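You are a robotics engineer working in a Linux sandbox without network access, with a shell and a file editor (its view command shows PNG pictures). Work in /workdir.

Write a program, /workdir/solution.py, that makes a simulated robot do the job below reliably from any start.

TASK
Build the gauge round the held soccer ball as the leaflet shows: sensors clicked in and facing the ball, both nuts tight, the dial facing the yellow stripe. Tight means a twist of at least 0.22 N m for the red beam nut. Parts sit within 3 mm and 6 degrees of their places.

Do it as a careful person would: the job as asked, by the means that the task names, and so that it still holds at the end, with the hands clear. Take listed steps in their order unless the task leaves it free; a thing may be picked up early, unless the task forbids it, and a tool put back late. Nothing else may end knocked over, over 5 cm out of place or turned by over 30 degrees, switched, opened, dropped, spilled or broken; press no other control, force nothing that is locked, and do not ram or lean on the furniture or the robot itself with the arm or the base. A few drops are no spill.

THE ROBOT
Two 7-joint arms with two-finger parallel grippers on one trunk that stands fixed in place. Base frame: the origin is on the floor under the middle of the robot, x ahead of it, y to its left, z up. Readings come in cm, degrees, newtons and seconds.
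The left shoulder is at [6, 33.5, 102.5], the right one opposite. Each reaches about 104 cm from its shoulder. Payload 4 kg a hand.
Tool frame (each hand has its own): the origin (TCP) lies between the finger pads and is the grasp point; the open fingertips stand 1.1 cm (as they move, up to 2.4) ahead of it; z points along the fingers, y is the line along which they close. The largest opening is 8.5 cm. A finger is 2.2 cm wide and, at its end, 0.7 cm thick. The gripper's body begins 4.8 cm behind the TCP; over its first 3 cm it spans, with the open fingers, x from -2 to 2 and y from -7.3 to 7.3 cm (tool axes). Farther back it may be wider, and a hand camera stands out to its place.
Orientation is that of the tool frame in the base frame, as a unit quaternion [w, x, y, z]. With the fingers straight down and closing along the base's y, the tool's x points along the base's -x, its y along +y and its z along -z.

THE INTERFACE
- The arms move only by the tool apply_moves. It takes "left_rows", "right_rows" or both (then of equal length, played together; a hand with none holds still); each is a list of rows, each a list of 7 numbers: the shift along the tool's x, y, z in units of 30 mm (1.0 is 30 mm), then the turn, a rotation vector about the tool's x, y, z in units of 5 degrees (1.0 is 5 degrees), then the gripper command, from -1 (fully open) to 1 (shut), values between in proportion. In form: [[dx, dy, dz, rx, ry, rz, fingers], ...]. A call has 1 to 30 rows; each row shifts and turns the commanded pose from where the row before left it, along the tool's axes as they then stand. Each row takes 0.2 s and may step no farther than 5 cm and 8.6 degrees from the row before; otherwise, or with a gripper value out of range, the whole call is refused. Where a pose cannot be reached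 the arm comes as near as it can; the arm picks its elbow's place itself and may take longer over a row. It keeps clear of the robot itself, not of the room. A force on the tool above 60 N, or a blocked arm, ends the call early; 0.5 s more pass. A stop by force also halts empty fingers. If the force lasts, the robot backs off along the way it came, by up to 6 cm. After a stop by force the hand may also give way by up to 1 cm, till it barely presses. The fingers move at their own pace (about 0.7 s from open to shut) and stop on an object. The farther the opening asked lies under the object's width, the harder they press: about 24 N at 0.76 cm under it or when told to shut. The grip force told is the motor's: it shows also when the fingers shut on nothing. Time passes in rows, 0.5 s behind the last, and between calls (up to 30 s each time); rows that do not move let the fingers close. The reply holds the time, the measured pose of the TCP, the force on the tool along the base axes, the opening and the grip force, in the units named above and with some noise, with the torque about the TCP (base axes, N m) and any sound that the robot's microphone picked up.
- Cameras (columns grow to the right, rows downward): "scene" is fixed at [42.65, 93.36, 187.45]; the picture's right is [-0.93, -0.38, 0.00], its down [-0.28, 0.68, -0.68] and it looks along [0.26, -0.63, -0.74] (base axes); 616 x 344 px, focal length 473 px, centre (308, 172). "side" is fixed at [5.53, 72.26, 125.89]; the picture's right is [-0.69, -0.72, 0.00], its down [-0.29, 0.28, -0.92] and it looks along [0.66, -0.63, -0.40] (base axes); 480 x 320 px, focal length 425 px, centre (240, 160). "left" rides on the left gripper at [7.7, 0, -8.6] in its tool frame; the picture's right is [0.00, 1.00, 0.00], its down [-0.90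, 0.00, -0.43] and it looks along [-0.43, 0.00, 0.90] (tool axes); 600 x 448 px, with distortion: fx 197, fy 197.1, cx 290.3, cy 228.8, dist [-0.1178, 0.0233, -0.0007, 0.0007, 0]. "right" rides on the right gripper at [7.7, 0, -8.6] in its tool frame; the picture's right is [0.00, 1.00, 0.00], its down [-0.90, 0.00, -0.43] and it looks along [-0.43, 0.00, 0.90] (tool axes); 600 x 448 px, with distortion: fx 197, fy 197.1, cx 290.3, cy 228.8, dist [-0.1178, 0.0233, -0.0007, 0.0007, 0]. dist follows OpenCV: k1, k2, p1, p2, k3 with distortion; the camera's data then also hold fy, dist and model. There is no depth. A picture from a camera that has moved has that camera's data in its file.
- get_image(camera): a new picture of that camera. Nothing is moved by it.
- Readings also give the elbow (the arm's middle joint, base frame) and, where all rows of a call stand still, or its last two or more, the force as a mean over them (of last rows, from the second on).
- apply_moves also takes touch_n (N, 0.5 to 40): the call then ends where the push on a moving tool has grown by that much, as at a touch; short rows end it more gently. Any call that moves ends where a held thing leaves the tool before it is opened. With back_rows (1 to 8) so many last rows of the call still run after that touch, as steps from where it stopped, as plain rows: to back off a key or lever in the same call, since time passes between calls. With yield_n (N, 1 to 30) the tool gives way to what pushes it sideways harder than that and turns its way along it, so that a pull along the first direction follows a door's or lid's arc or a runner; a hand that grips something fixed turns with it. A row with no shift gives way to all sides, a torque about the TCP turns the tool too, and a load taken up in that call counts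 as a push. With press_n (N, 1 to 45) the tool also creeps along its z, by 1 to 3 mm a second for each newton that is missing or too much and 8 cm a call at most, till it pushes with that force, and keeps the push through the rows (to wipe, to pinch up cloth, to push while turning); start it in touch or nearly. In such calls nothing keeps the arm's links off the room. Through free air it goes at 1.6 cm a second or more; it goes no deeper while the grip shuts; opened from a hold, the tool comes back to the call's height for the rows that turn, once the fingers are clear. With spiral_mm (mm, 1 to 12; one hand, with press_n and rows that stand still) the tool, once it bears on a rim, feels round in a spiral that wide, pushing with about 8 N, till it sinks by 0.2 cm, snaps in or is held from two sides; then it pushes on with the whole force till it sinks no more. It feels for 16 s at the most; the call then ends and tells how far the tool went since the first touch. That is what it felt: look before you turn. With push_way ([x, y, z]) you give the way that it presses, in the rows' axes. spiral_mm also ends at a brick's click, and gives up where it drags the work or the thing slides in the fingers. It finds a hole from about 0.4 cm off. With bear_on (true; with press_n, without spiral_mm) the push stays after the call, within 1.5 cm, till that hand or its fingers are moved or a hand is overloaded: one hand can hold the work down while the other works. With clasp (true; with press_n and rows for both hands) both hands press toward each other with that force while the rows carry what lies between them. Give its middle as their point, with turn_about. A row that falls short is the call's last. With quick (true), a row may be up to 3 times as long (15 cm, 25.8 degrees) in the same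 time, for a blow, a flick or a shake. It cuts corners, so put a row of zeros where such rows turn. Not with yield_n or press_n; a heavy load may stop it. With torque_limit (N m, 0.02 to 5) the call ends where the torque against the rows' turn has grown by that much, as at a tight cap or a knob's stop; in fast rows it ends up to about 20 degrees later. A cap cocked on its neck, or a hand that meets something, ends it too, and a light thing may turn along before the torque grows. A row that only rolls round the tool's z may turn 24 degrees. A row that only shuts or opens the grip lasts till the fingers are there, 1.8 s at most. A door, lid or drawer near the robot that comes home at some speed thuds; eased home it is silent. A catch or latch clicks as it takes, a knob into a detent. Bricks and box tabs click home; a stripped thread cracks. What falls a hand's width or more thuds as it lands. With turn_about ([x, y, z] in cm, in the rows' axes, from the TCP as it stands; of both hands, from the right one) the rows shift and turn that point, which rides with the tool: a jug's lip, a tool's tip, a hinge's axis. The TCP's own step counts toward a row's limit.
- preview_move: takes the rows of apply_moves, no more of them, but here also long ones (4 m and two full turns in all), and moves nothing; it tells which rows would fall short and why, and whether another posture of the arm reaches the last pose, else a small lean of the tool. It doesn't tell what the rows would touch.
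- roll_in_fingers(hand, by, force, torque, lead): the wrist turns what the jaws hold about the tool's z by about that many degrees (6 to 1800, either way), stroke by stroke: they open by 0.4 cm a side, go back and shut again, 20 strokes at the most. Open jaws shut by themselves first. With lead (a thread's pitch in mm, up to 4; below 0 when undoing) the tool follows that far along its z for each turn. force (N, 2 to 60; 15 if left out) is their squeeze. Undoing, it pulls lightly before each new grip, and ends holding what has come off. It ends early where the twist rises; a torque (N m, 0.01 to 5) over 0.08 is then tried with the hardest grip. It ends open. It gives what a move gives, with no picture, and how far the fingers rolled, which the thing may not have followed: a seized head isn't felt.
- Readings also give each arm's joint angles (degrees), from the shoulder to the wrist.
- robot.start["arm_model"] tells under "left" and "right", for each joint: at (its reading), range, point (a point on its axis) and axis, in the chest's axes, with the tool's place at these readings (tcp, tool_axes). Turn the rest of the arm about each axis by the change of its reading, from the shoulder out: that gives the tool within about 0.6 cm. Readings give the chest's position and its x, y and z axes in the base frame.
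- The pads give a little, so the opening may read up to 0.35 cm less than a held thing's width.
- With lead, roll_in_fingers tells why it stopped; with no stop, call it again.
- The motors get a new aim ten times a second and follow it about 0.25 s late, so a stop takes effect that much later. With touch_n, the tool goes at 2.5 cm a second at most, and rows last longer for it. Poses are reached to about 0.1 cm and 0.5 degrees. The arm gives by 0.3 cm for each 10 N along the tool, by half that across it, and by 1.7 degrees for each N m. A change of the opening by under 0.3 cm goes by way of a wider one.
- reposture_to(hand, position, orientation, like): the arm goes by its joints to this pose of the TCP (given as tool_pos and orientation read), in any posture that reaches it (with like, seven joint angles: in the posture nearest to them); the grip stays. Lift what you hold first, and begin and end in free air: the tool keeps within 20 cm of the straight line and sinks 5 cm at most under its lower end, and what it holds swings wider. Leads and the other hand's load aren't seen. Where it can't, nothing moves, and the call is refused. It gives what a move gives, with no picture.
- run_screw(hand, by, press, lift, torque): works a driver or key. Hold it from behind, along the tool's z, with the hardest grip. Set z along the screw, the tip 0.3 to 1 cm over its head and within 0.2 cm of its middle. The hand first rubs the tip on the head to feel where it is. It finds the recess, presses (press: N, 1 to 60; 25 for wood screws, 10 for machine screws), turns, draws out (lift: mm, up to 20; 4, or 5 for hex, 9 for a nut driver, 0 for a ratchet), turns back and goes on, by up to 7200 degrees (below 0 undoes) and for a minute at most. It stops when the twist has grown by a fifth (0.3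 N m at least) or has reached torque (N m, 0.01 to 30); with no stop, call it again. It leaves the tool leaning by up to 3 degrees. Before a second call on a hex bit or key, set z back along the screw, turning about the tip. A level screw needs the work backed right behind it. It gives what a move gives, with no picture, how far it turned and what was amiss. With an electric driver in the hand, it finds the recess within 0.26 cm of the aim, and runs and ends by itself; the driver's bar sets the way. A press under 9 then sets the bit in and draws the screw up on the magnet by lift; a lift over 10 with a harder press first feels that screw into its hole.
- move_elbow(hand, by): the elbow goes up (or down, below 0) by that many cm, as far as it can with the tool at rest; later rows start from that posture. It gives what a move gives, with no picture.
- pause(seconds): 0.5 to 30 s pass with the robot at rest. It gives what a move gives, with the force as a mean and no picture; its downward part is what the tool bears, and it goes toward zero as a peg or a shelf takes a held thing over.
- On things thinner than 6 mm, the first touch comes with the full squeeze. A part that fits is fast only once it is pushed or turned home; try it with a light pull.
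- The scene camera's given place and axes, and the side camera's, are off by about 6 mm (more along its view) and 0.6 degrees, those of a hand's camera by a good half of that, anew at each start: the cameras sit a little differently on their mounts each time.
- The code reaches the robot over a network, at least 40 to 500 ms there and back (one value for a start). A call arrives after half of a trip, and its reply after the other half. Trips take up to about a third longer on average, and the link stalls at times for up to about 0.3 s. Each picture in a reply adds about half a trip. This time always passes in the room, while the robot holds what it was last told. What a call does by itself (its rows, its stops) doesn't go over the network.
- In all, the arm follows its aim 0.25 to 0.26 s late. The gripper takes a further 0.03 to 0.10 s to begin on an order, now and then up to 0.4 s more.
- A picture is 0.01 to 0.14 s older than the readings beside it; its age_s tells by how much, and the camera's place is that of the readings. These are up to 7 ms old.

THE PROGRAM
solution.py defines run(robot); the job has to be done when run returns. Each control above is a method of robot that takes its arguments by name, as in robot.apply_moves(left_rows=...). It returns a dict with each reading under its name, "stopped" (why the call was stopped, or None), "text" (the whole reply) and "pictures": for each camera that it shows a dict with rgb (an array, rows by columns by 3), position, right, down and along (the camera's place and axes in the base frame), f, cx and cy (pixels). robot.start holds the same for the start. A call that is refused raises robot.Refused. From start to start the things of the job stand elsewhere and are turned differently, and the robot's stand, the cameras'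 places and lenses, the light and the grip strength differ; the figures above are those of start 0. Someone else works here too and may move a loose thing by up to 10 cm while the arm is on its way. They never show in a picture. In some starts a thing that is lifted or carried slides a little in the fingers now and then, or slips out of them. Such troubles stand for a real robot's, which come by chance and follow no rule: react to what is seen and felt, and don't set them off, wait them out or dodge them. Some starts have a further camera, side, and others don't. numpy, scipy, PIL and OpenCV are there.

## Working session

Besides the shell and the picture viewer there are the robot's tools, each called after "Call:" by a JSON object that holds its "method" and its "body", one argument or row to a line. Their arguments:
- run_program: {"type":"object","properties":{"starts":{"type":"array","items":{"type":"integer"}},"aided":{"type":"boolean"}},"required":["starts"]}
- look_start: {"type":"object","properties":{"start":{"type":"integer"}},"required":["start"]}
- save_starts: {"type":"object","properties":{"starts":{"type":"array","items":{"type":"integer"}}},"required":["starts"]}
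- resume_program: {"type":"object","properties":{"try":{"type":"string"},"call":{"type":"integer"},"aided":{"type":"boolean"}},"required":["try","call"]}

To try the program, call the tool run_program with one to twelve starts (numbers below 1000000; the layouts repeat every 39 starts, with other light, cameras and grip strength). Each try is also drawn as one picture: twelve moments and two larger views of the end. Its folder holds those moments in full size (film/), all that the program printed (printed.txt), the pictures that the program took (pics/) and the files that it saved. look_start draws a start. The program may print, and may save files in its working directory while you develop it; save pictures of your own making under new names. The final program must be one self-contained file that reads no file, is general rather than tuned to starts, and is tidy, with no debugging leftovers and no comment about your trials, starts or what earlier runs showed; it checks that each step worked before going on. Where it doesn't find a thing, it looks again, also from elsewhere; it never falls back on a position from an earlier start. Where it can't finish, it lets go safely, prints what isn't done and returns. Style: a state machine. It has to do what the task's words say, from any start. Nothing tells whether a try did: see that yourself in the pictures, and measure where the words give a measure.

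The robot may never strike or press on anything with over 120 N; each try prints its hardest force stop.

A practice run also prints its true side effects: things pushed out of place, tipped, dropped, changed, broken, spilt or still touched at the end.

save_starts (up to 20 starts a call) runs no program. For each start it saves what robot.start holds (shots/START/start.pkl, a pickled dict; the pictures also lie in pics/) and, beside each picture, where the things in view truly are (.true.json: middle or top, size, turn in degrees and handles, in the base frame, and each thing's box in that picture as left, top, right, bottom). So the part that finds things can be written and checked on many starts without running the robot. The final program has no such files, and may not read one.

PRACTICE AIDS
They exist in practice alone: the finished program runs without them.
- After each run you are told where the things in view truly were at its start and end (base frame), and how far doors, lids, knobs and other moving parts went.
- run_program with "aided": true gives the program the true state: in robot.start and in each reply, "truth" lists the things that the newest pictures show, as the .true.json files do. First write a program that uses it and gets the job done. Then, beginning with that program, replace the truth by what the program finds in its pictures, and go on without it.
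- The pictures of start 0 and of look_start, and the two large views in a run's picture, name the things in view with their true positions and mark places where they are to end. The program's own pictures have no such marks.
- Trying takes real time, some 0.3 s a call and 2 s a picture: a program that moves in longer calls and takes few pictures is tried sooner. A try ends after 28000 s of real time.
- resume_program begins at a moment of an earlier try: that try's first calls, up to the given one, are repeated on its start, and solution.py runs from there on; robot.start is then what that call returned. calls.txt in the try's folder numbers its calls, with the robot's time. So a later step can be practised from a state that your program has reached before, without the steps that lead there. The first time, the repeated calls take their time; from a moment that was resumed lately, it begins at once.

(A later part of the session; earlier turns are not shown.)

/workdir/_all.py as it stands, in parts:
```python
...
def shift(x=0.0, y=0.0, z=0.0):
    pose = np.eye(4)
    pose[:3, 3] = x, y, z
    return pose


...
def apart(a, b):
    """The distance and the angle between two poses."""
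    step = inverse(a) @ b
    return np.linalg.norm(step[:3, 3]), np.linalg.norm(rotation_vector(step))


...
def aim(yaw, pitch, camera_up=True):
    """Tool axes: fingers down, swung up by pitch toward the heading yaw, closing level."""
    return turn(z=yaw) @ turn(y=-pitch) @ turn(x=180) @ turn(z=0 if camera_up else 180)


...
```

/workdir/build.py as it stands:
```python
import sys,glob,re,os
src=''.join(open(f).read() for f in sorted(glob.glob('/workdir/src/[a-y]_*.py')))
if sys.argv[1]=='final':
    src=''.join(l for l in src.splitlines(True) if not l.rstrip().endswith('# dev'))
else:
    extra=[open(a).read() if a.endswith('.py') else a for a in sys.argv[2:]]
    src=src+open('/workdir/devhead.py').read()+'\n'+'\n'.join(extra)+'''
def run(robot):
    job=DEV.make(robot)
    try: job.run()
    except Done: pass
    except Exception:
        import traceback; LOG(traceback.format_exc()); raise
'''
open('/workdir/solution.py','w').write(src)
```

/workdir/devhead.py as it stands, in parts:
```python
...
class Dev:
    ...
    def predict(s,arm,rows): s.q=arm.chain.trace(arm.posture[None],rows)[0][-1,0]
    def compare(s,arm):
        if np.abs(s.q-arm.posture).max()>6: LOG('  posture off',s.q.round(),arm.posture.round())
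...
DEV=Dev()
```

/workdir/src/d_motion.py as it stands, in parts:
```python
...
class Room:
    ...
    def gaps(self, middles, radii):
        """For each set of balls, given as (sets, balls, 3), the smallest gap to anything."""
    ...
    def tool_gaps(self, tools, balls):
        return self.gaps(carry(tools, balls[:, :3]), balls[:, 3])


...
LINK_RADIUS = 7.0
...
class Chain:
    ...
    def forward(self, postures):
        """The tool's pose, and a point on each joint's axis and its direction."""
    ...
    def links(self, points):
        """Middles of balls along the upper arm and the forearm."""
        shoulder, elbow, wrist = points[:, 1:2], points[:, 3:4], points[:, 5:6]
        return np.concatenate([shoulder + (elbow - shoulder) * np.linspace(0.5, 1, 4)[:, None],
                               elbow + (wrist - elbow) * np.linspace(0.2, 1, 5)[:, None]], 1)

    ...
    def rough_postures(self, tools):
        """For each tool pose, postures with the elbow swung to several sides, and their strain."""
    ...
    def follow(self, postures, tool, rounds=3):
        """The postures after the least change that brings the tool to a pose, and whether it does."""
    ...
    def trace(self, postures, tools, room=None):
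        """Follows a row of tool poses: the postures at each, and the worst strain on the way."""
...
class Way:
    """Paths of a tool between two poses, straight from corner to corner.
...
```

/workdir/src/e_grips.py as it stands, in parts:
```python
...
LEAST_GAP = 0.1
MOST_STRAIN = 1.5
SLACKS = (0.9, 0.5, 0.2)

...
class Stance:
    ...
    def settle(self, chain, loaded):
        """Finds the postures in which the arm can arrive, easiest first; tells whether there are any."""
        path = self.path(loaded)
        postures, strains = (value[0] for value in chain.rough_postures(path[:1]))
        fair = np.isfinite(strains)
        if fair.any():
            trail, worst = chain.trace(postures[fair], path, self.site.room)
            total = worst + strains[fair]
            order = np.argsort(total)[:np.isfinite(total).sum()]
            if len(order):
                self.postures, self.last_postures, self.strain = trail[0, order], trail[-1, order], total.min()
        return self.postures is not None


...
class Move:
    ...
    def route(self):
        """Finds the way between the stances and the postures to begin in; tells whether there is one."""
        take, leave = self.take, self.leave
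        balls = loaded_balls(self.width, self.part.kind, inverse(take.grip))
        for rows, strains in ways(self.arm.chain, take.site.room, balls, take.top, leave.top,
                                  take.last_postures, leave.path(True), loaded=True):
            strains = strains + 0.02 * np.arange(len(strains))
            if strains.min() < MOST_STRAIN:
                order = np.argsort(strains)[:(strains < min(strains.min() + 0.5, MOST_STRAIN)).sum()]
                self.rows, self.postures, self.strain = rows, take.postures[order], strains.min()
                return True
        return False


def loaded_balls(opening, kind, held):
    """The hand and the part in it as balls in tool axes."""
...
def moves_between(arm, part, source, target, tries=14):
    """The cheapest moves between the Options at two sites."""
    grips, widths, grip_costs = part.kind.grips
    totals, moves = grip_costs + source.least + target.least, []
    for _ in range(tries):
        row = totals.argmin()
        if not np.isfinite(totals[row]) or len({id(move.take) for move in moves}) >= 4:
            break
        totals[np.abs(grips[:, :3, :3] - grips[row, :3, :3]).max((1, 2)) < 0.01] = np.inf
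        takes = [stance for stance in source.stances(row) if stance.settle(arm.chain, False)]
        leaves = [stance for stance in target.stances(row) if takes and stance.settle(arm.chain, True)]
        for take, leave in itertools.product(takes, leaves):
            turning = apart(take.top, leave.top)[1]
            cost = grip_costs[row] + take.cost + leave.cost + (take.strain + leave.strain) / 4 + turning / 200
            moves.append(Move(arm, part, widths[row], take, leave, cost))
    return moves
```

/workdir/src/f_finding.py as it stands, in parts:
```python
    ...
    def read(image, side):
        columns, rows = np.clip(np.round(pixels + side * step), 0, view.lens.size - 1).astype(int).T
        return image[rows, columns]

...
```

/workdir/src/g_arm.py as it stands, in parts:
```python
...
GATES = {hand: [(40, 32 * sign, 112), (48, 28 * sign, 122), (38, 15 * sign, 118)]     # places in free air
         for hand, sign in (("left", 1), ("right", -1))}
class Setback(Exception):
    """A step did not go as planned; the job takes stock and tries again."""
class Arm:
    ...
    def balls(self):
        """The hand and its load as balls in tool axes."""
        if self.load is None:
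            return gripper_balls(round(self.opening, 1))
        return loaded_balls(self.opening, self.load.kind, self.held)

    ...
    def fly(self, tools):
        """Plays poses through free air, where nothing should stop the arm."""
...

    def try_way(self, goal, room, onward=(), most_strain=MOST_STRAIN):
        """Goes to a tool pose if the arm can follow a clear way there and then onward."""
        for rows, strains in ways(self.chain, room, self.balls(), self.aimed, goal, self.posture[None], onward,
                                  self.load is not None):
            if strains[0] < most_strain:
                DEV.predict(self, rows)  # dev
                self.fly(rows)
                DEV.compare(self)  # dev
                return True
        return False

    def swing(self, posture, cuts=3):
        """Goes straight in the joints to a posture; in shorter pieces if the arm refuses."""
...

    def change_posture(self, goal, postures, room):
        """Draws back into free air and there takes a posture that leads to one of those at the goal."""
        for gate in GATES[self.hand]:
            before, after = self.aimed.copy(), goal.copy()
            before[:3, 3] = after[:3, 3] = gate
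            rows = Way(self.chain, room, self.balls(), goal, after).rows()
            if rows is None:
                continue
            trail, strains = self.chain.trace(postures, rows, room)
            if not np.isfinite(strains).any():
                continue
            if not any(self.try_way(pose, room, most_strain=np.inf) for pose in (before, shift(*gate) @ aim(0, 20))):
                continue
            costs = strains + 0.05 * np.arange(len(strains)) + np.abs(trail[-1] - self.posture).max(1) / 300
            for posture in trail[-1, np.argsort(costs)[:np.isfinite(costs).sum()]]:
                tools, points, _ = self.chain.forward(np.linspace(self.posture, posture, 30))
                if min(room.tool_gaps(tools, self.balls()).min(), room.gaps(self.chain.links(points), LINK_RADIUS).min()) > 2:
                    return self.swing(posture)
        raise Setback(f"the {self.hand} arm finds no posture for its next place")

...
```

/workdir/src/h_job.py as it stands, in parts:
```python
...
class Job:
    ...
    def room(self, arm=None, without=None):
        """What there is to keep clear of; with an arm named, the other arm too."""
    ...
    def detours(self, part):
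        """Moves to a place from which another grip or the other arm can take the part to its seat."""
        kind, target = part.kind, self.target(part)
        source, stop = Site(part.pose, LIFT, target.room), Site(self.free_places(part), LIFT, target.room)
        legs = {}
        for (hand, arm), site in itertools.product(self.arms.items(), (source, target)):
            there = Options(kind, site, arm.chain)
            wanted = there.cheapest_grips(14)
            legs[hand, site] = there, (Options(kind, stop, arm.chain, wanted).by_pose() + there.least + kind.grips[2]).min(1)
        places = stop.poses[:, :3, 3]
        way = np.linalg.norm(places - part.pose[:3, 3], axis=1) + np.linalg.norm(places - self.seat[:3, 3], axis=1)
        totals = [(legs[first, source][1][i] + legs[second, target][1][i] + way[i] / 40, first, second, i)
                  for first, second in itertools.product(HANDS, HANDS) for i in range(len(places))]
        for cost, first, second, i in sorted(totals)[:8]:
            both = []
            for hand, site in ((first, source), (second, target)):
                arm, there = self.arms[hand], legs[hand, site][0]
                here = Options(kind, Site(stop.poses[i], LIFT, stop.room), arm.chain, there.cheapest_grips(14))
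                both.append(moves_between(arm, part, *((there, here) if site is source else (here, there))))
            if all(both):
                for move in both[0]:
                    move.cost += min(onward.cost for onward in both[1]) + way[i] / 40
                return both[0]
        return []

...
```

```bash
cd /workdir; cat > ed.py <<'E'
def sub(f,old,new,count=1):
    f='/workdir/'+f; s=open(f).read(); assert old in s,(f,old); open(f,'w').write(s.replace(old,new,count))
def cut(f,a,b,new):
    f='/workdir/'+f; s=open(f).read(); i=s.index(a); j=len(s) if b is None else s.index(b,i); open(f,'w').write(s[:i]+new+s[j:])
E
python3 - <<'E'
from ed import *
f='src/e_grips.py'
sub(f,"MOST_STRAIN = 1.5\n","")
sub(f,"trail[-1, order], total.min()","trail[-1, order], worst[order[0]]")
sub(f,"(take.strain + leave.strain) / 4","(take.strain + leave.strain) / 2")
cut(f,"            strains = strains + 0.02","        return False\n\n\ndef loaded_balls",'''            strains = strains + 0.02 * np.arange(len(strains))
            if strains.min() < max(take.strain, leave.strain) + 1.0:
                order = np.argsort(strains)[:(strains < strains.min() + 0.5).sum()]
                self.rows, self.postures, self.strain = rows, take.postures[order], strains.min()
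                return True
''')
f='src/g_arm.py'
sub(f,"most_strain=MOST_STRAIN)","most_strain=np.inf)")
cut(f,"    def change_posture(",None,'''    def go_round(self, goal, postures, room):
        """Draws back into free air, changes posture there and comes to the goal in one of the postures."""
        for gate in GATES[self.hand]:
            before, after = self.aimed.copy(), goal.copy()
            before[:3, 3] = after[:3, 3] = gate
            rows = Way(self.chain, room, self.balls(), after, goal).rows()
            if rows is None:
                continue
            trail, strains = self.chain.trace(postures, [*rows[::-1], after], room)
            if not np.isfinite(strains).any():
                continue
            if not any(self.try_way(pose, room) for pose in (before, shift(*gate) @ aim(0, 20))):
                continue
            costs = strains + 0.05 * np.arange(len(strains)) + np.abs(trail[-1] - self.posture).max(1) / 300
            for posture in trail[-1, np.argsort(costs)[:np.isfinite(costs).sum()]]:
                tools, points, _ = self.chain.forward(np.linspace(self.posture, posture, 30))
                if min(room.tool_gaps(tools, self.balls()).min(), room.gaps(self.chain.links(points), LINK_RADIUS).min()) > 2:
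                    self.swing(posture)
                    DEV.predict(self, rows)  # dev
                    self.fly([after, *rows])
                    DEV.compare(self)  # dev
                    return
        raise Setback(f"the {self.hand} arm finds no way to its next place")

    def go(self, goal, room, onward=(), postures=None, strain=0.7):
        """Goes to a tool pose, in a posture in which it can go onward, as those given can."""
        distance, angle = apart(self.aimed, goal)
        if distance < 0.3 and angle < 1 and not len(onward):
            return
        if self.try_way(goal, room, onward, strain + 0.6):
            return
        if postures is None:
            postures, strains = (value[0] for value in self.chain.rough_postures(goal[None]))
            postures = self.chain.follow(postures[np.argsort(strains)[:8]], goal, 5)[0]
        self.go_round(goal, postures, room)
''')
f='src/h_job.py'
sub(f,"            if all(both):\n","            if both[0] and any(move.route() for move in sorted(both[1], key=lambda move: move.cost)[:3]):\n")
E
python3 build.py dev "DEV.stop_after=6"; for s in 0 1; do (timeout 400 python3 fake.py $s > f$s.txt 2>&1; grep -E "^plan|SETBACK|robot time|SHORT|Error|error|repos|line" f$s.txt | cut -c1-150 | head -40) & done; wait
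```

```text
robot time 89.09433061730516 cpu 18.166516326
plan True 0 left 4.44 0.06 p[70.5 17.1 76.9] yaw-20 pitch0 camup 4.80 -> p[ 70.4 -27.3  89.2] yaw-0 pitch90 camup 4.80
plan True 0 left 3.51 0.28 p[67.6 23.9 76.9] yaw-27 pitch0 camup 4.80 -> p[70.4  7.7 87.2] yaw0 pitch90 camup 4.80
plan True 0 right 5.35 0.18 p[ 68.  -41.4  80.9] yaw-2 pitch50 camup 5.80 -> p[ 69.6 -27.3  87.1] yaw-0 pitch50 camup 5.80
  #31 t86.5 l repos  p[ 40.  32. 112.] F[0, 0, 0] T[0, 0, 0] w4.8/0  
SETBACK the right arm finds no way to its next place
robot time 311.5924981364121 cpu 43.477100617
  #6 t30.2 r repos  p[ 40. -32. 112.] F[0, 0, 0] T[0, 0, 0] w8.54/0  
plan True 0 left 4.40 0.06 p[71.7 16.9 76.9] yaw-19 pitch0 camup 4.80 -> p[ 70.4 -27.3  89.2] yaw-0 pitch90 camup 4.80
  #13 t56.7 l repos  p[ 40.  32. 112.] F[0, 0, 0] T[0, 0, 0] w4.8/0  
plan True 0 left 3.64 0.29 p[65.7 26.8 76.9] yaw-26 pitch0 camup 4.80 -> p[70.4  7.7 87.2] yaw0 pitch90 camup 4.80
  #26 t88.5 l repos  p[ 40.  32. 112.] F[0, 0, 0] T[0, 0, 0] w4.8/0  
plan True 0 right 3.36 0.28 p[ 80.9 -43.4  79.2] yaw-10 pitch60 camup 5.00 -> p[ 71.2 -27.3  85.4] yaw-0 pitch60 camup 5.80
plan True 0 right 5.07 0.11 p[ 82.3 -38.1  80.8] yaw61 pitch40 camdown 5.80 -> p[70.5  7.7 87. ] yaw0 pitch40 camdown 5.80
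plan False 0 right 8.38 0.00 p[ 70.8 -53.3  77.4] yaw-115 pitch10 camdown 6.20 -> p[ 56.6 -18.2  77.4] yaw-30 pitch10 camdown 6.20
  #60 t180.5 r repos  p[ 40. -32. 112.] F[0, 0, 0] T[0, 0, 0] w6.2/0  
plan True 0 right 5.16 1.84 p[ 56.4 -18.1  76.5] yaw-30 pitch60 camup 6.20 -> p[ 71.8 -27.7  88.7] yaw90 pitch60 camup 6.20
  #73 t217.6 r repos  p[ 40. -32. 112.] F[0, 0, 0] T[0, 0, 0] w6.2/0  
plan False 0 right 6.94 0.00 p[ 67.9 -39.1  77.4] yaw93 pitch10 camup 6.20 -> p[56.7  2.  77.4] yaw180 pitch10 camup 6.20
plan True 0 left 3.46 0.33 p[55.9  2.  76.8] yaw0 pitch60 camdown 6.20 -> p[71.8  8.3 89. ] yaw-90 pitch60 camdown 6.20
  #96 t279.8 r repos  p[ 40. -32. 112.] F[0, 0, 0] T[0, 0, 0] w6.2/0  
```

```bash
cd /workdir; ls; wc -l src/*.py *.py; cat build.py; cat src/a_geometry.py src/b_parts.py
```

```text
__pycache__
_all.py
build.py
dbg.py
dev.py
devhead.py
devlog.py
ed.py
ex1.py
exlib.py
f0.txt
f1.txt
fake.py
lg.py
mount005.pkl
mount005b.pkl
o.png
pics
runs
shots
sm.py
solution.py
src
start0
t1.py
t10.py
t11.py
t12.py
t13.py
t14.py
t15.py
t2.py
t3.py
t4.py
t5.py
t6.py
t7.py
t8.py
t9.py
tools.py
v
   229 src/a_geometry.py
   159 src/b_parts.py
   238 src/c_vision.py
   281 src/d_motion.py
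   282 src/e_grips.py
   204 src/f_finding.py
   167 src/g_arm.py
   316 src/h_job.py
  1762 _all.py
    15 build.py
     8 dbg.py
    61 dev.py
    83 devhead.py
    26 devlog.py
     4 ed.py
    21 ex1.py
    91 exlib.py
    40 fake.py
    10 lg.py
    10 sm.py
  1967 solution.py
     9 t1.py
    26 t10.py
    18 t11.py
    22 t12.py
    30 t13.py
    22 t14.py
    14 t15.py
    17 t2.py
    15 t3.py
    36 t4.py
    39 t5.py
     9 t6.py
    17 t7.py
    34 t8.py
    16 t9.py
    55 tools.py
  6353 total
import sys,glob,re,os
src=''.join(open(f).read() for f in sorted(glob.glob('/workdir/src/[a-y]_*.py')))
if sys.argv[1]=='final':
    src=''.join(l for l in src.splitlines(True) if not l.rstrip().endswith('# dev'))
else:
    extra=[open(a).read() if a.endswith('.py') else a for a in sys.argv[2:]]
    src=src+open('/workdir/devhead.py').read()+'\n'+'\n'.join(extra)+'''
def run(robot):
    job=DEV.make(robot)
    try: job.run()
    except Done: pass
    except Exception:
        import traceback; LOG(traceback.format_exc()); raise
'''
open('/workdir/solution.py','w').write(src)
"""Builds the ball gauge round the held soccer ball, in the order of the leaflet.

Lengths are in cm, forces in N and angles in degrees unless a name says otherwise.
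A pose is a 4 x 4 matrix that takes a part's or a tool's own axes to the base frame.
"""
import functools
import heapq
import itertools
import math

import cv2
import numpy as np
from scipy.spatial.transform import Rotation

cv2.setNumThreads(1)
DICE = np.random.default_rng(1)

# --------------------------------------------------------------------------- poses

UP = np.array([0.0, 0.0, 1.0])


def shift(x=0.0, y=0.0, z=0.0):
    pose = np.eye(4)
    pose[:3, 3] = x, y, z
    return pose


def turn(x=0.0, y=0.0, z=0.0):
    """The pose that turns about the rotation vector (x, y, z)."""
    pose = np.eye(4)
    pose[:3, :3] = cv2.Rodrigues(np.radians([x, y, z], dtype=float))[0]
    return pose


def nudge(six):
    """The pose for three shifts and a rotation vector."""
    pose = turn(*six[3:])
    pose[:3, 3] = six[:3]
    return pose


def inverse(pose):
    back = np.eye(4)
    back[:3, :3] = pose[:3, :3].T
    back[:3, 3] = -pose[:3, :3].T @ pose[:3, 3]
    return back


def carry(pose, points):
    """Points under one pose, or under each of a stack of poses."""
    moved = points @ np.swapaxes(pose[..., :3, :3], -1, -2)
    return moved + (pose[:3, 3] if pose.ndim == 2 else pose[..., None, :3, 3])


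def rotation_vector(pose):
    return np.degrees(Rotation.from_matrix(pose[:3, :3]).as_rotvec())


def apart(a, b):
    """The distance and the angle between two poses."""
    step = inverse(a) @ b
    return np.linalg.norm(step[:3, 3]), np.linalg.norm(rotation_vector(step))


def between(a, b, share):
    pose = a @ turn(*rotation_vector(inverse(a) @ b) * share)
    pose[:3, 3] = a[:3, 3] + (b[:3, 3] - a[:3, 3]) * share
    return pose


def raised(pose, height):
    return shift(z=height) @ pose


def lean(pose):
    """How far a pose's z axis is from upright."""
    return math.degrees(math.acos(np.clip(pose[2, 2], -1, 1)))


def aim(yaw, pitch, camera_up=True):
    """Tool axes: fingers down, swung up by pitch toward the heading yaw, closing level."""
    return turn(z=yaw) @ turn(y=-pitch) @ turn(x=180) @ turn(z=0 if camera_up else 180)


def spins(step):
    return [turn(z=angle) for angle in range(0, 360, step)]


def ramp(value, low, high):
    return np.clip((value - low) / (high - low), 0, 1)


def unit(v):
    return v / np.maximum(np.linalg.norm(v, axis=-1, keepdims=True), 1e-9)


# --------------------------------------------------------------------------- shapes

def rectangle(x0, x1, y0, y1):
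    return np.array([[x0, y0], [x1, y0], [x1, y1], [x0, y1]], float)


def square(half, x=0.0, y=0.0):
    return rectangle(x - half, x + half, y - half, y + half)


def circle(radius, x=0.0, y=0.0, sides=28):
    angle = np.arange(sides) * 2 * math.pi / sides
    radius = radius * 1.5 / (0.5 + math.cos(math.pi / sides))
    return np.c_[x + radius * np.cos(angle), y + radius * np.sin(angle)]


class Shape:
    """A body made of prisms: edge samples for the cameras and boxes for keeping clear."""

    OUTLINE, CREASE, ROUND = 0, 1, 2

    def __init__(self, spacing=0.3):
        self.spacing = spacing
        self.points = self.tangents = self.normals_a = self.normals_b = np.zeros((0, 3))
        self.kinds = np.zeros(0, int)
        self.boxes = []
        self.telltales = np.zeros((0, 4))

    def edge(self, start, end, normal_a, normal_b, kind, frame):
        start, end = np.asarray(start, float), np.asarray(end, float)
        count = max(1, round(np.linalg.norm(end - start) / self.spacing))
        points = start + np.outer((np.arange(count) + 0.5) / count, end - start)
        self.points = np.r_[self.points, carry(frame, points)]
        for name, way in (("tangents", unit(end - start)), ("normals_a", normal_a), ("normals_b", normal_b)):
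            setattr(self, name, np.r_[getattr(self, name), np.tile(frame[:3, :3] @ way, (count, 1))])
        self.kinds = np.r_[self.kinds, np.full(count, kind)]

    def prism(self, corners, bottom, top, frame=np.eye(4)):
        following = np.roll(corners, -1, axis=0)
        along = unit(following - corners)
        normals = np.c_[along[:, 1], -along[:, 0], np.zeros(len(corners))]
        upright = self.ROUND if len(corners) > 8 else self.CREASE
        for i, (a, b) in enumerate(zip(corners, following)):
            self.edge([*a, top], [*b, top], normals[i], UP, self.CREASE, frame)
            self.edge([*a, bottom], [*b, bottom], normals[i], -UP, self.CREASE, frame)
            self.edge([*a, bottom], [*a, top], normals[i], normals[i - 1], upright, frame)
        return self.bulk(corners, bottom, top, frame)

    def bulk(self, corners, bottom, top, frame=np.eye(4)):
        """A box or cylinder that hides and blocks, with no edges to look for."""
        low, high = np.r_[corners.min(0), bottom], np.r_[corners.max(0), top]
        self.boxes.append((frame @ shift(*(low + high) / 2), (high - low) / 2, len(corners) > 8))
        return self

    def tell(self, inside, outside):
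        """Points that must show the body's colour and points that must not; they tell its ends."""
        self.telltales = np.r_[np.c_[inside, np.ones(len(inside))], np.c_[outside, -np.ones(len(outside))]]
        return self

    def drop(self, unwanted):
        for name in ("points", "tangents", "normals_a", "normals_b", "kinds"):
            setattr(self, name, getattr(self, name)[~unwanted])
        return self

    def balls(self):
        """The body as balls (x, y, z, radius)."""
        balls = []
        for frame, half, _ in self.boxes:
            counts = np.ceil(half / 0.8).astype(int)
            cells = itertools.product(*[(np.arange(n) * 2 + 1 - n) / n * h for n, h in zip(counts, half)])
            balls += [[*carry(frame, np.array(cell)), 1.15 * (half / counts).min()] for cell in cells]
        return np.array(balls)

    def outline(self, corners, height, facing=1, frame=np.eye(4)):
        """A hole's rim or a mark on a flat face."""
        for a, b in zip(corners, np.roll(corners, -1, axis=0)):
            self.edge([*a, height], [*b, height], facing * UP, facing * UP, self.OUTLINE, frame)
        return self


class Solids:
    """Boxes and cylinders in one frame."""

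    def __init__(self, boxes):
        self.middles = np.array([pose[:3, 3] for pose, _, _ in boxes]).reshape(-1, 3)
        self.axes = np.array([pose[:3, :3] for pose, _, _ in boxes]).reshape(-1, 3, 3)
        self.halves = np.array([half for _, half, _ in boxes]).reshape(-1, 3)
        self.rounds = np.array([is_round for _, _, is_round in boxes], bool)

    def local(self, points):
        return (points[None] - self.middles[:, None]) @ self.axes

    def distances(self, points):
        """For each solid and point, how far the point lies outside it."""
        out = np.abs(self.local(points))
        rim = np.hypot(out[self.rounds, :, 0], out[self.rounds, :, 1])
        out[self.rounds, :, 0], out[self.rounds, :, 1] = rim, 0
        out -= self.halves[:, None]
        inside = np.minimum(np.maximum(np.maximum(out[..., 0], out[..., 1]), out[..., 2]), 0)
        np.maximum(out, 0, out=out)
        return np.sqrt(np.einsum("ijk,ijk->ij", out, out)) + inside

    def hide(self, points, eye, grow):
        """Which points have one of the solids between them and the eye."""
        start = self.local(points)
        way = self.local(eye[None]) - start + 1e-9
        half = np.maximum(self.halves[:, None] + grow, 1e-3)
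        one, other = (-half - start) / way, (half - start) / way
        enter, leave = np.minimum(one, other).max(-1), np.maximum(one, other).min(-1)
        if self.rounds.any():
            p, d, radius = start[self.rounds, :, :2], way[self.rounds, :, :2], half[self.rounds, :, 0]
            a, b = (d * d).sum(-1), (p * d).sum(-1)
            root = np.sqrt(np.maximum(b * b - a * ((p * p).sum(-1) - radius ** 2), 0))
            enter[self.rounds] = np.maximum(enter[self.rounds], (-b - root) / a)
            leave[self.rounds] = np.minimum(leave[self.rounds], (-b + root) / a)
        return (np.maximum(enter, 0) < np.minimum(leave, 1)).any(0)


def placed(pose, boxes):
    return [(pose @ frame, half, is_round) for frame, half, is_round in boxes]


def bar(start, end, thickness, width):
    """A box between two points of the tool's y-z plane, width wide along the tool's x."""
    (y0, z0), (y1, z1) = start, end
    frame = shift(0, (y0 + y1) / 2, (z0 + z1) / 2) @ turn(x=math.degrees(math.atan2(y0 - y1, z1 - z0)))
    return frame, np.array([width, thickness, math.hypot(y1 - y0, z1 - z0)]) / 2, False


def box(x0, x1, y0, y1, z0, z1, is_round=False):
    low, high = np.array([x0, y0, z0], float), np.array([x1, y1, z1], float)
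    return shift(*(low + high) / 2), (high - low) / 2, is_round


# --------------------------------------------------------------------------- the gripper

WIDEST = 8.54
PAD_LENGTH = 3.75


def fingertip(opening):
    """How far the fingertips stand ahead of the TCP."""
    return -3.3 + math.sqrt(5.75 ** 2 - (opening / 2 - 0.57) ** 2)


def finger_joints(opening):
    """In the tool's y-z plane: the pad's hinge, the knuckle and the end of the driving link."""
    hinge = np.array([opening / 2 + 0.75, fingertip(opening) - 4.45])
    swing = math.radians(40) - math.asin((opening / 2 - 0.57) / 5.75)
    crank = np.array([3.06 + 3.4 * math.cos(swing - 0.2), -8.35 + 3.4 * math.sin(swing - 0.2)])
    return hinge, hinge + [1.8, -0.65], crank


def gripper_boxes(opening):
    """What of its own gripper a hand camera can have in its way, in tool axes."""
    half, tip = opening / 2, fingertip(opening)
    hinge, knuckle, crank = finger_joints(opening)
    finger = [box(-1.1, 1.1, half, half + 0.7, tip - PAD_LENGTH, tip),
              box(-0.7, 0.7, half + 0.7, half + 1.4, tip - PAD_LENGTH, tip - 0.7),
              box(-1.45, 1.45, half + 0.1, half + 3.1, tip - 5.4, tip - 3.8),
              bar((1.32, -7.75), hinge, 1.4, 3.9), bar(crank, knuckle, 1.4, 3.5)]
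    return finger + placed(turn(z=180), finger) + [box(-1.9, 1.9, -3.2, 3.2, -10, -5.1)]


@functools.lru_cache(64)
def gripper_balls(opening):
    """The gripper, its camera and the wrist as balls (x, y, z, radius) in tool axes."""
    half, tip = opening / 2, fingertip(opening)
    hinge, knuckle, crank = finger_joints(opening)
    balls = [(x, half + 0.35, tip - s, 0.35) for x in (-0.8, 0, 0.8) for s in (0.3, 1.2, 2.2, 3.3)]
    balls += [(x, half + 0.9, tip - s, 0.45) for x in (-0.25, 0.25) for s in (1.1, 2.0, 3.0)]
    balls += [(x, *at, 0.62) for x in (-0.85, 0, 0.85) for at in (hinge, (hinge + knuckle) / 2, knuckle)]
    for share in (0.25, 0.5, 0.75, 1.0):
        balls += [(x, *(knuckle + (crank - knuckle) * share), 0.7) for x in (-1.2, 0, 1.2)]
    for share in (0.25, 0.5, 0.75):
        balls += [(x, *(hinge + (np.array([1.32, -7.75]) - hinge) * share), 0.65) for x in (-1.35, 1.35)]
    balls += [(x, -y, z, r) for x, y, z, r in balls]
    balls += [(0, y, z, 2.0) for y, z in ((-1.2, -7.0), (1.2, -7.0), (-2.4, -8.8), (2.4, -8.8))]
    balls += [(x, y, -11.6, 1.8) for x, y in circle(2.3, sides=8)]
    balls += [(0, 0, -z, 4.4) for z in (14.5, 17, 19.5, 22)] + [(0, 0, -z, 5.4) for z in (25, 28)]
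    balls += [(-4.7, y, z, 1.8) for y in (-0.8, 0.8) for z in (-9.3, -11.4)]
    balls += [(8.2, 0, -10.1, 2.4), (6.2, 0, -11.2, 1.2), (4.6, 0, -12.0, 1.2)]
    balls += [(x, y, -15.5, 2.1) for x in (5.0, 7.2) for y in (-4.3, -2.1, 0, 2.1, 4.3)]
    return np.array(balls)


def pad_edges():
    """The edges of the wide-open pads that a hand camera sees, in tool axes."""
    shape, side, rubber, back = Shape(0.25), 0.965, 0.29, 0.825
    for sign in (1, -1):
        for ends in ([(-0.65, 0, 0), (0.65, 0, 0)], [(-side, 0, -0.4), (-side, 0, -3)], [(side, 0.1, 0), (side, 0.75, 0)],
                     [(side, back, -0.2), (side, back, -3.2)], [(side, rubber, -0.3), (side, rubber, -3.2)]):
            shape.edge(*(np.array(ends) + [0, 4.215, 0.86]) * [1, sign, 1], UP, UP, Shape.OUTLINE, np.eye(4))
    return shape


# --------------------------------------------------------------------------- the gauge's parts
# Each part's own z points up when it is built in; its origin is where it bears on its seat.

POST_REACH = 17.5       # from the ball's middle to either post
PLATE_THICKNESS = 1.2
SOCKET_HEIGHT = 5.0
POST_LENGTH = 28.0
STUD_LENGTH = 2.6
SPACER_HEIGHT = 6.0
CARRIER_HEIGHT = 2.6
SENSOR_REACH = 4.3      # from a post's axis to its sensor's peg
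SENSOR_HEIGHT = 3.2
PEG_LENGTH = 1.0
BEAM_THICKNESS = 1.6
NUT_HEIGHT = 1.8
FLANGE_HEIGHT = 1.0
BUSH_SHANK = 1.4
DIAL_STEM = 3.6         # from the dial's shoulder down to the plunger's tip
DIAL_MIDDLE = 4.3       # from the shoulder up to the middle of the face
BALL_RADIUS = 11.0
BALL_HEIGHT = 14.9      # its middle over the plate
BLOCK_HEIGHT = 4.2      # the wooden block that the sensors and the dial come in
SENSOR_HOLES = (-6.0, -0.5)
DIAL_HOLE = 6.1


def base_shape():
    """Origin on the plate's top under the ball, y along it, the stripe on the side of -x."""
    shape = Shape(0.5).prism(rectangle(-6, 6, -22, 22), -PLATE_THICKNESS, 0)
    shape.outline(rectangle(-5.8, -5.2, -20, 20), 0)
    shape.drop((shape.points[:, 0] < -5.7) & (shape.points[:, 2] == 0))
    shape.spacing = 0.25
    for y in (-POST_REACH, POST_REACH):
        shape.prism(square(2.27, 0, y), 0, SOCKET_HEIGHT)
    return shape.bulk(circle(4.5), 0, 3).bulk(circle(10), 3, 8)


def block_shape():
    return Shape().bulk(rectangle(-9.5, 9.5, -3, 3), -BLOCK_HEIGHT, 0)


def post_shape():
    shape = Shape(0.4).prism(square(1.48), 0, POST_LENGTH)
    shape.tell([(0, 0, z) for z in (0.6, 1.4, POST_LENGTH - 0.8, POST_LENGTH + 1.4, POST_LENGTH + 2.1)],
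               [(0, 0, -1.6), (0, 0, -2.2)] + [(x, y, POST_LENGTH + 2) for x, y in square(1.1)])
    shape.spacing = 0.2
    return shape.prism(circle(0.4, sides=12), POST_LENGTH, POST_LENGTH + STUD_LENGTH)


def spacer_shape():
    shape = Shape().prism(square(1.97), 0, SPACER_HEIGHT)
    return shape.outline(square(1.56), SPACER_HEIGHT).outline(square(1.56), 0, -1)


def carrier_shape():
    shape = Shape().prism(square(2.18), 0, CARRIER_HEIGHT).prism(rectangle(2.1, 5.78, -1.4, 1.4), 0, CARRIER_HEIGHT)
    shape.outline(square(1.56), CARRIER_HEIGHT).outline(square(1.56), 0, -1)
    return shape.outline(rectangle(SENSOR_REACH - 0.65, SENSOR_REACH + 0.65, -0.45, 0.45), CARRIER_HEIGHT)


def sensor_shape():
    """The window and the arrow's point are on the side of +x."""
    shape = Shape(0.15).prism(rectangle(-1.13, 1.15, -0.83, 0.83), 0, SENSOR_HEIGHT)
    shape.outline(np.array([[-0.42, -0.63], [1.15, 0], [-0.42, 0.63]]), SENSOR_HEIGHT + 0.05)
    return shape.bulk(rectangle(-0.6, 0.6, -0.4, 0.4), -PEG_LENGTH, 0)


def beam_shape():
    shape = Shape(0.4).prism(rectangle(-19.48, 19.48, -1.47, 1.47), 0, BEAM_THICKNESS)
    for x, radius in ((-POST_REACH, 0.58), (0, 0.88), (POST_REACH, 0.58)):
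        shape.outline(circle(radius, x, sides=16), BEAM_THICKNESS)
    return shape.tell([(x, y, 0.8) for x in (-18.8, 18.8) for y in (-0.9, 0.9)],
                      [(x, y, 0.8) for x in (-20.8, 20.8) for y in (-0.9, 0.9)])


def nut_shape():
    shape = Shape().prism(circle(1.67), 0, NUT_HEIGHT)
    return shape.outline(circle(0.43, sides=12), NUT_HEIGHT).outline(circle(0.43, sides=12), 0, -1)


def bush_shape():
    shape = Shape().prism(circle(1.27), 0, FLANGE_HEIGHT).prism(circle(0.75), -BUSH_SHANK, 0)
    return shape.outline(circle(0.47, sides=12), FLANGE_HEIGHT)


def dial_shape():
    """The face is on the side of -x."""
    case = shift(z=DIAL_MIDDLE) @ turn(y=-90)
    shape = Shape().prism(circle(2.75, sides=48), -0.98, 0.98, case)
    shape.drop(np.isclose(shape.points[:, 0], -0.98)).outline(circle(2.53, sides=48), 1.03, frame=case)
    shape.bulk(circle(0.6), 0, 1.5).bulk(circle(0.4), -DIAL_STEM, 0)
    return shape.prism(circle(0.32, sides=12), DIAL_MIDDLE + 2.8, DIAL_MIDDLE + 3.8)


PADS, BASE, BLOCK = pad_edges(), base_shape(), block_shape()
```

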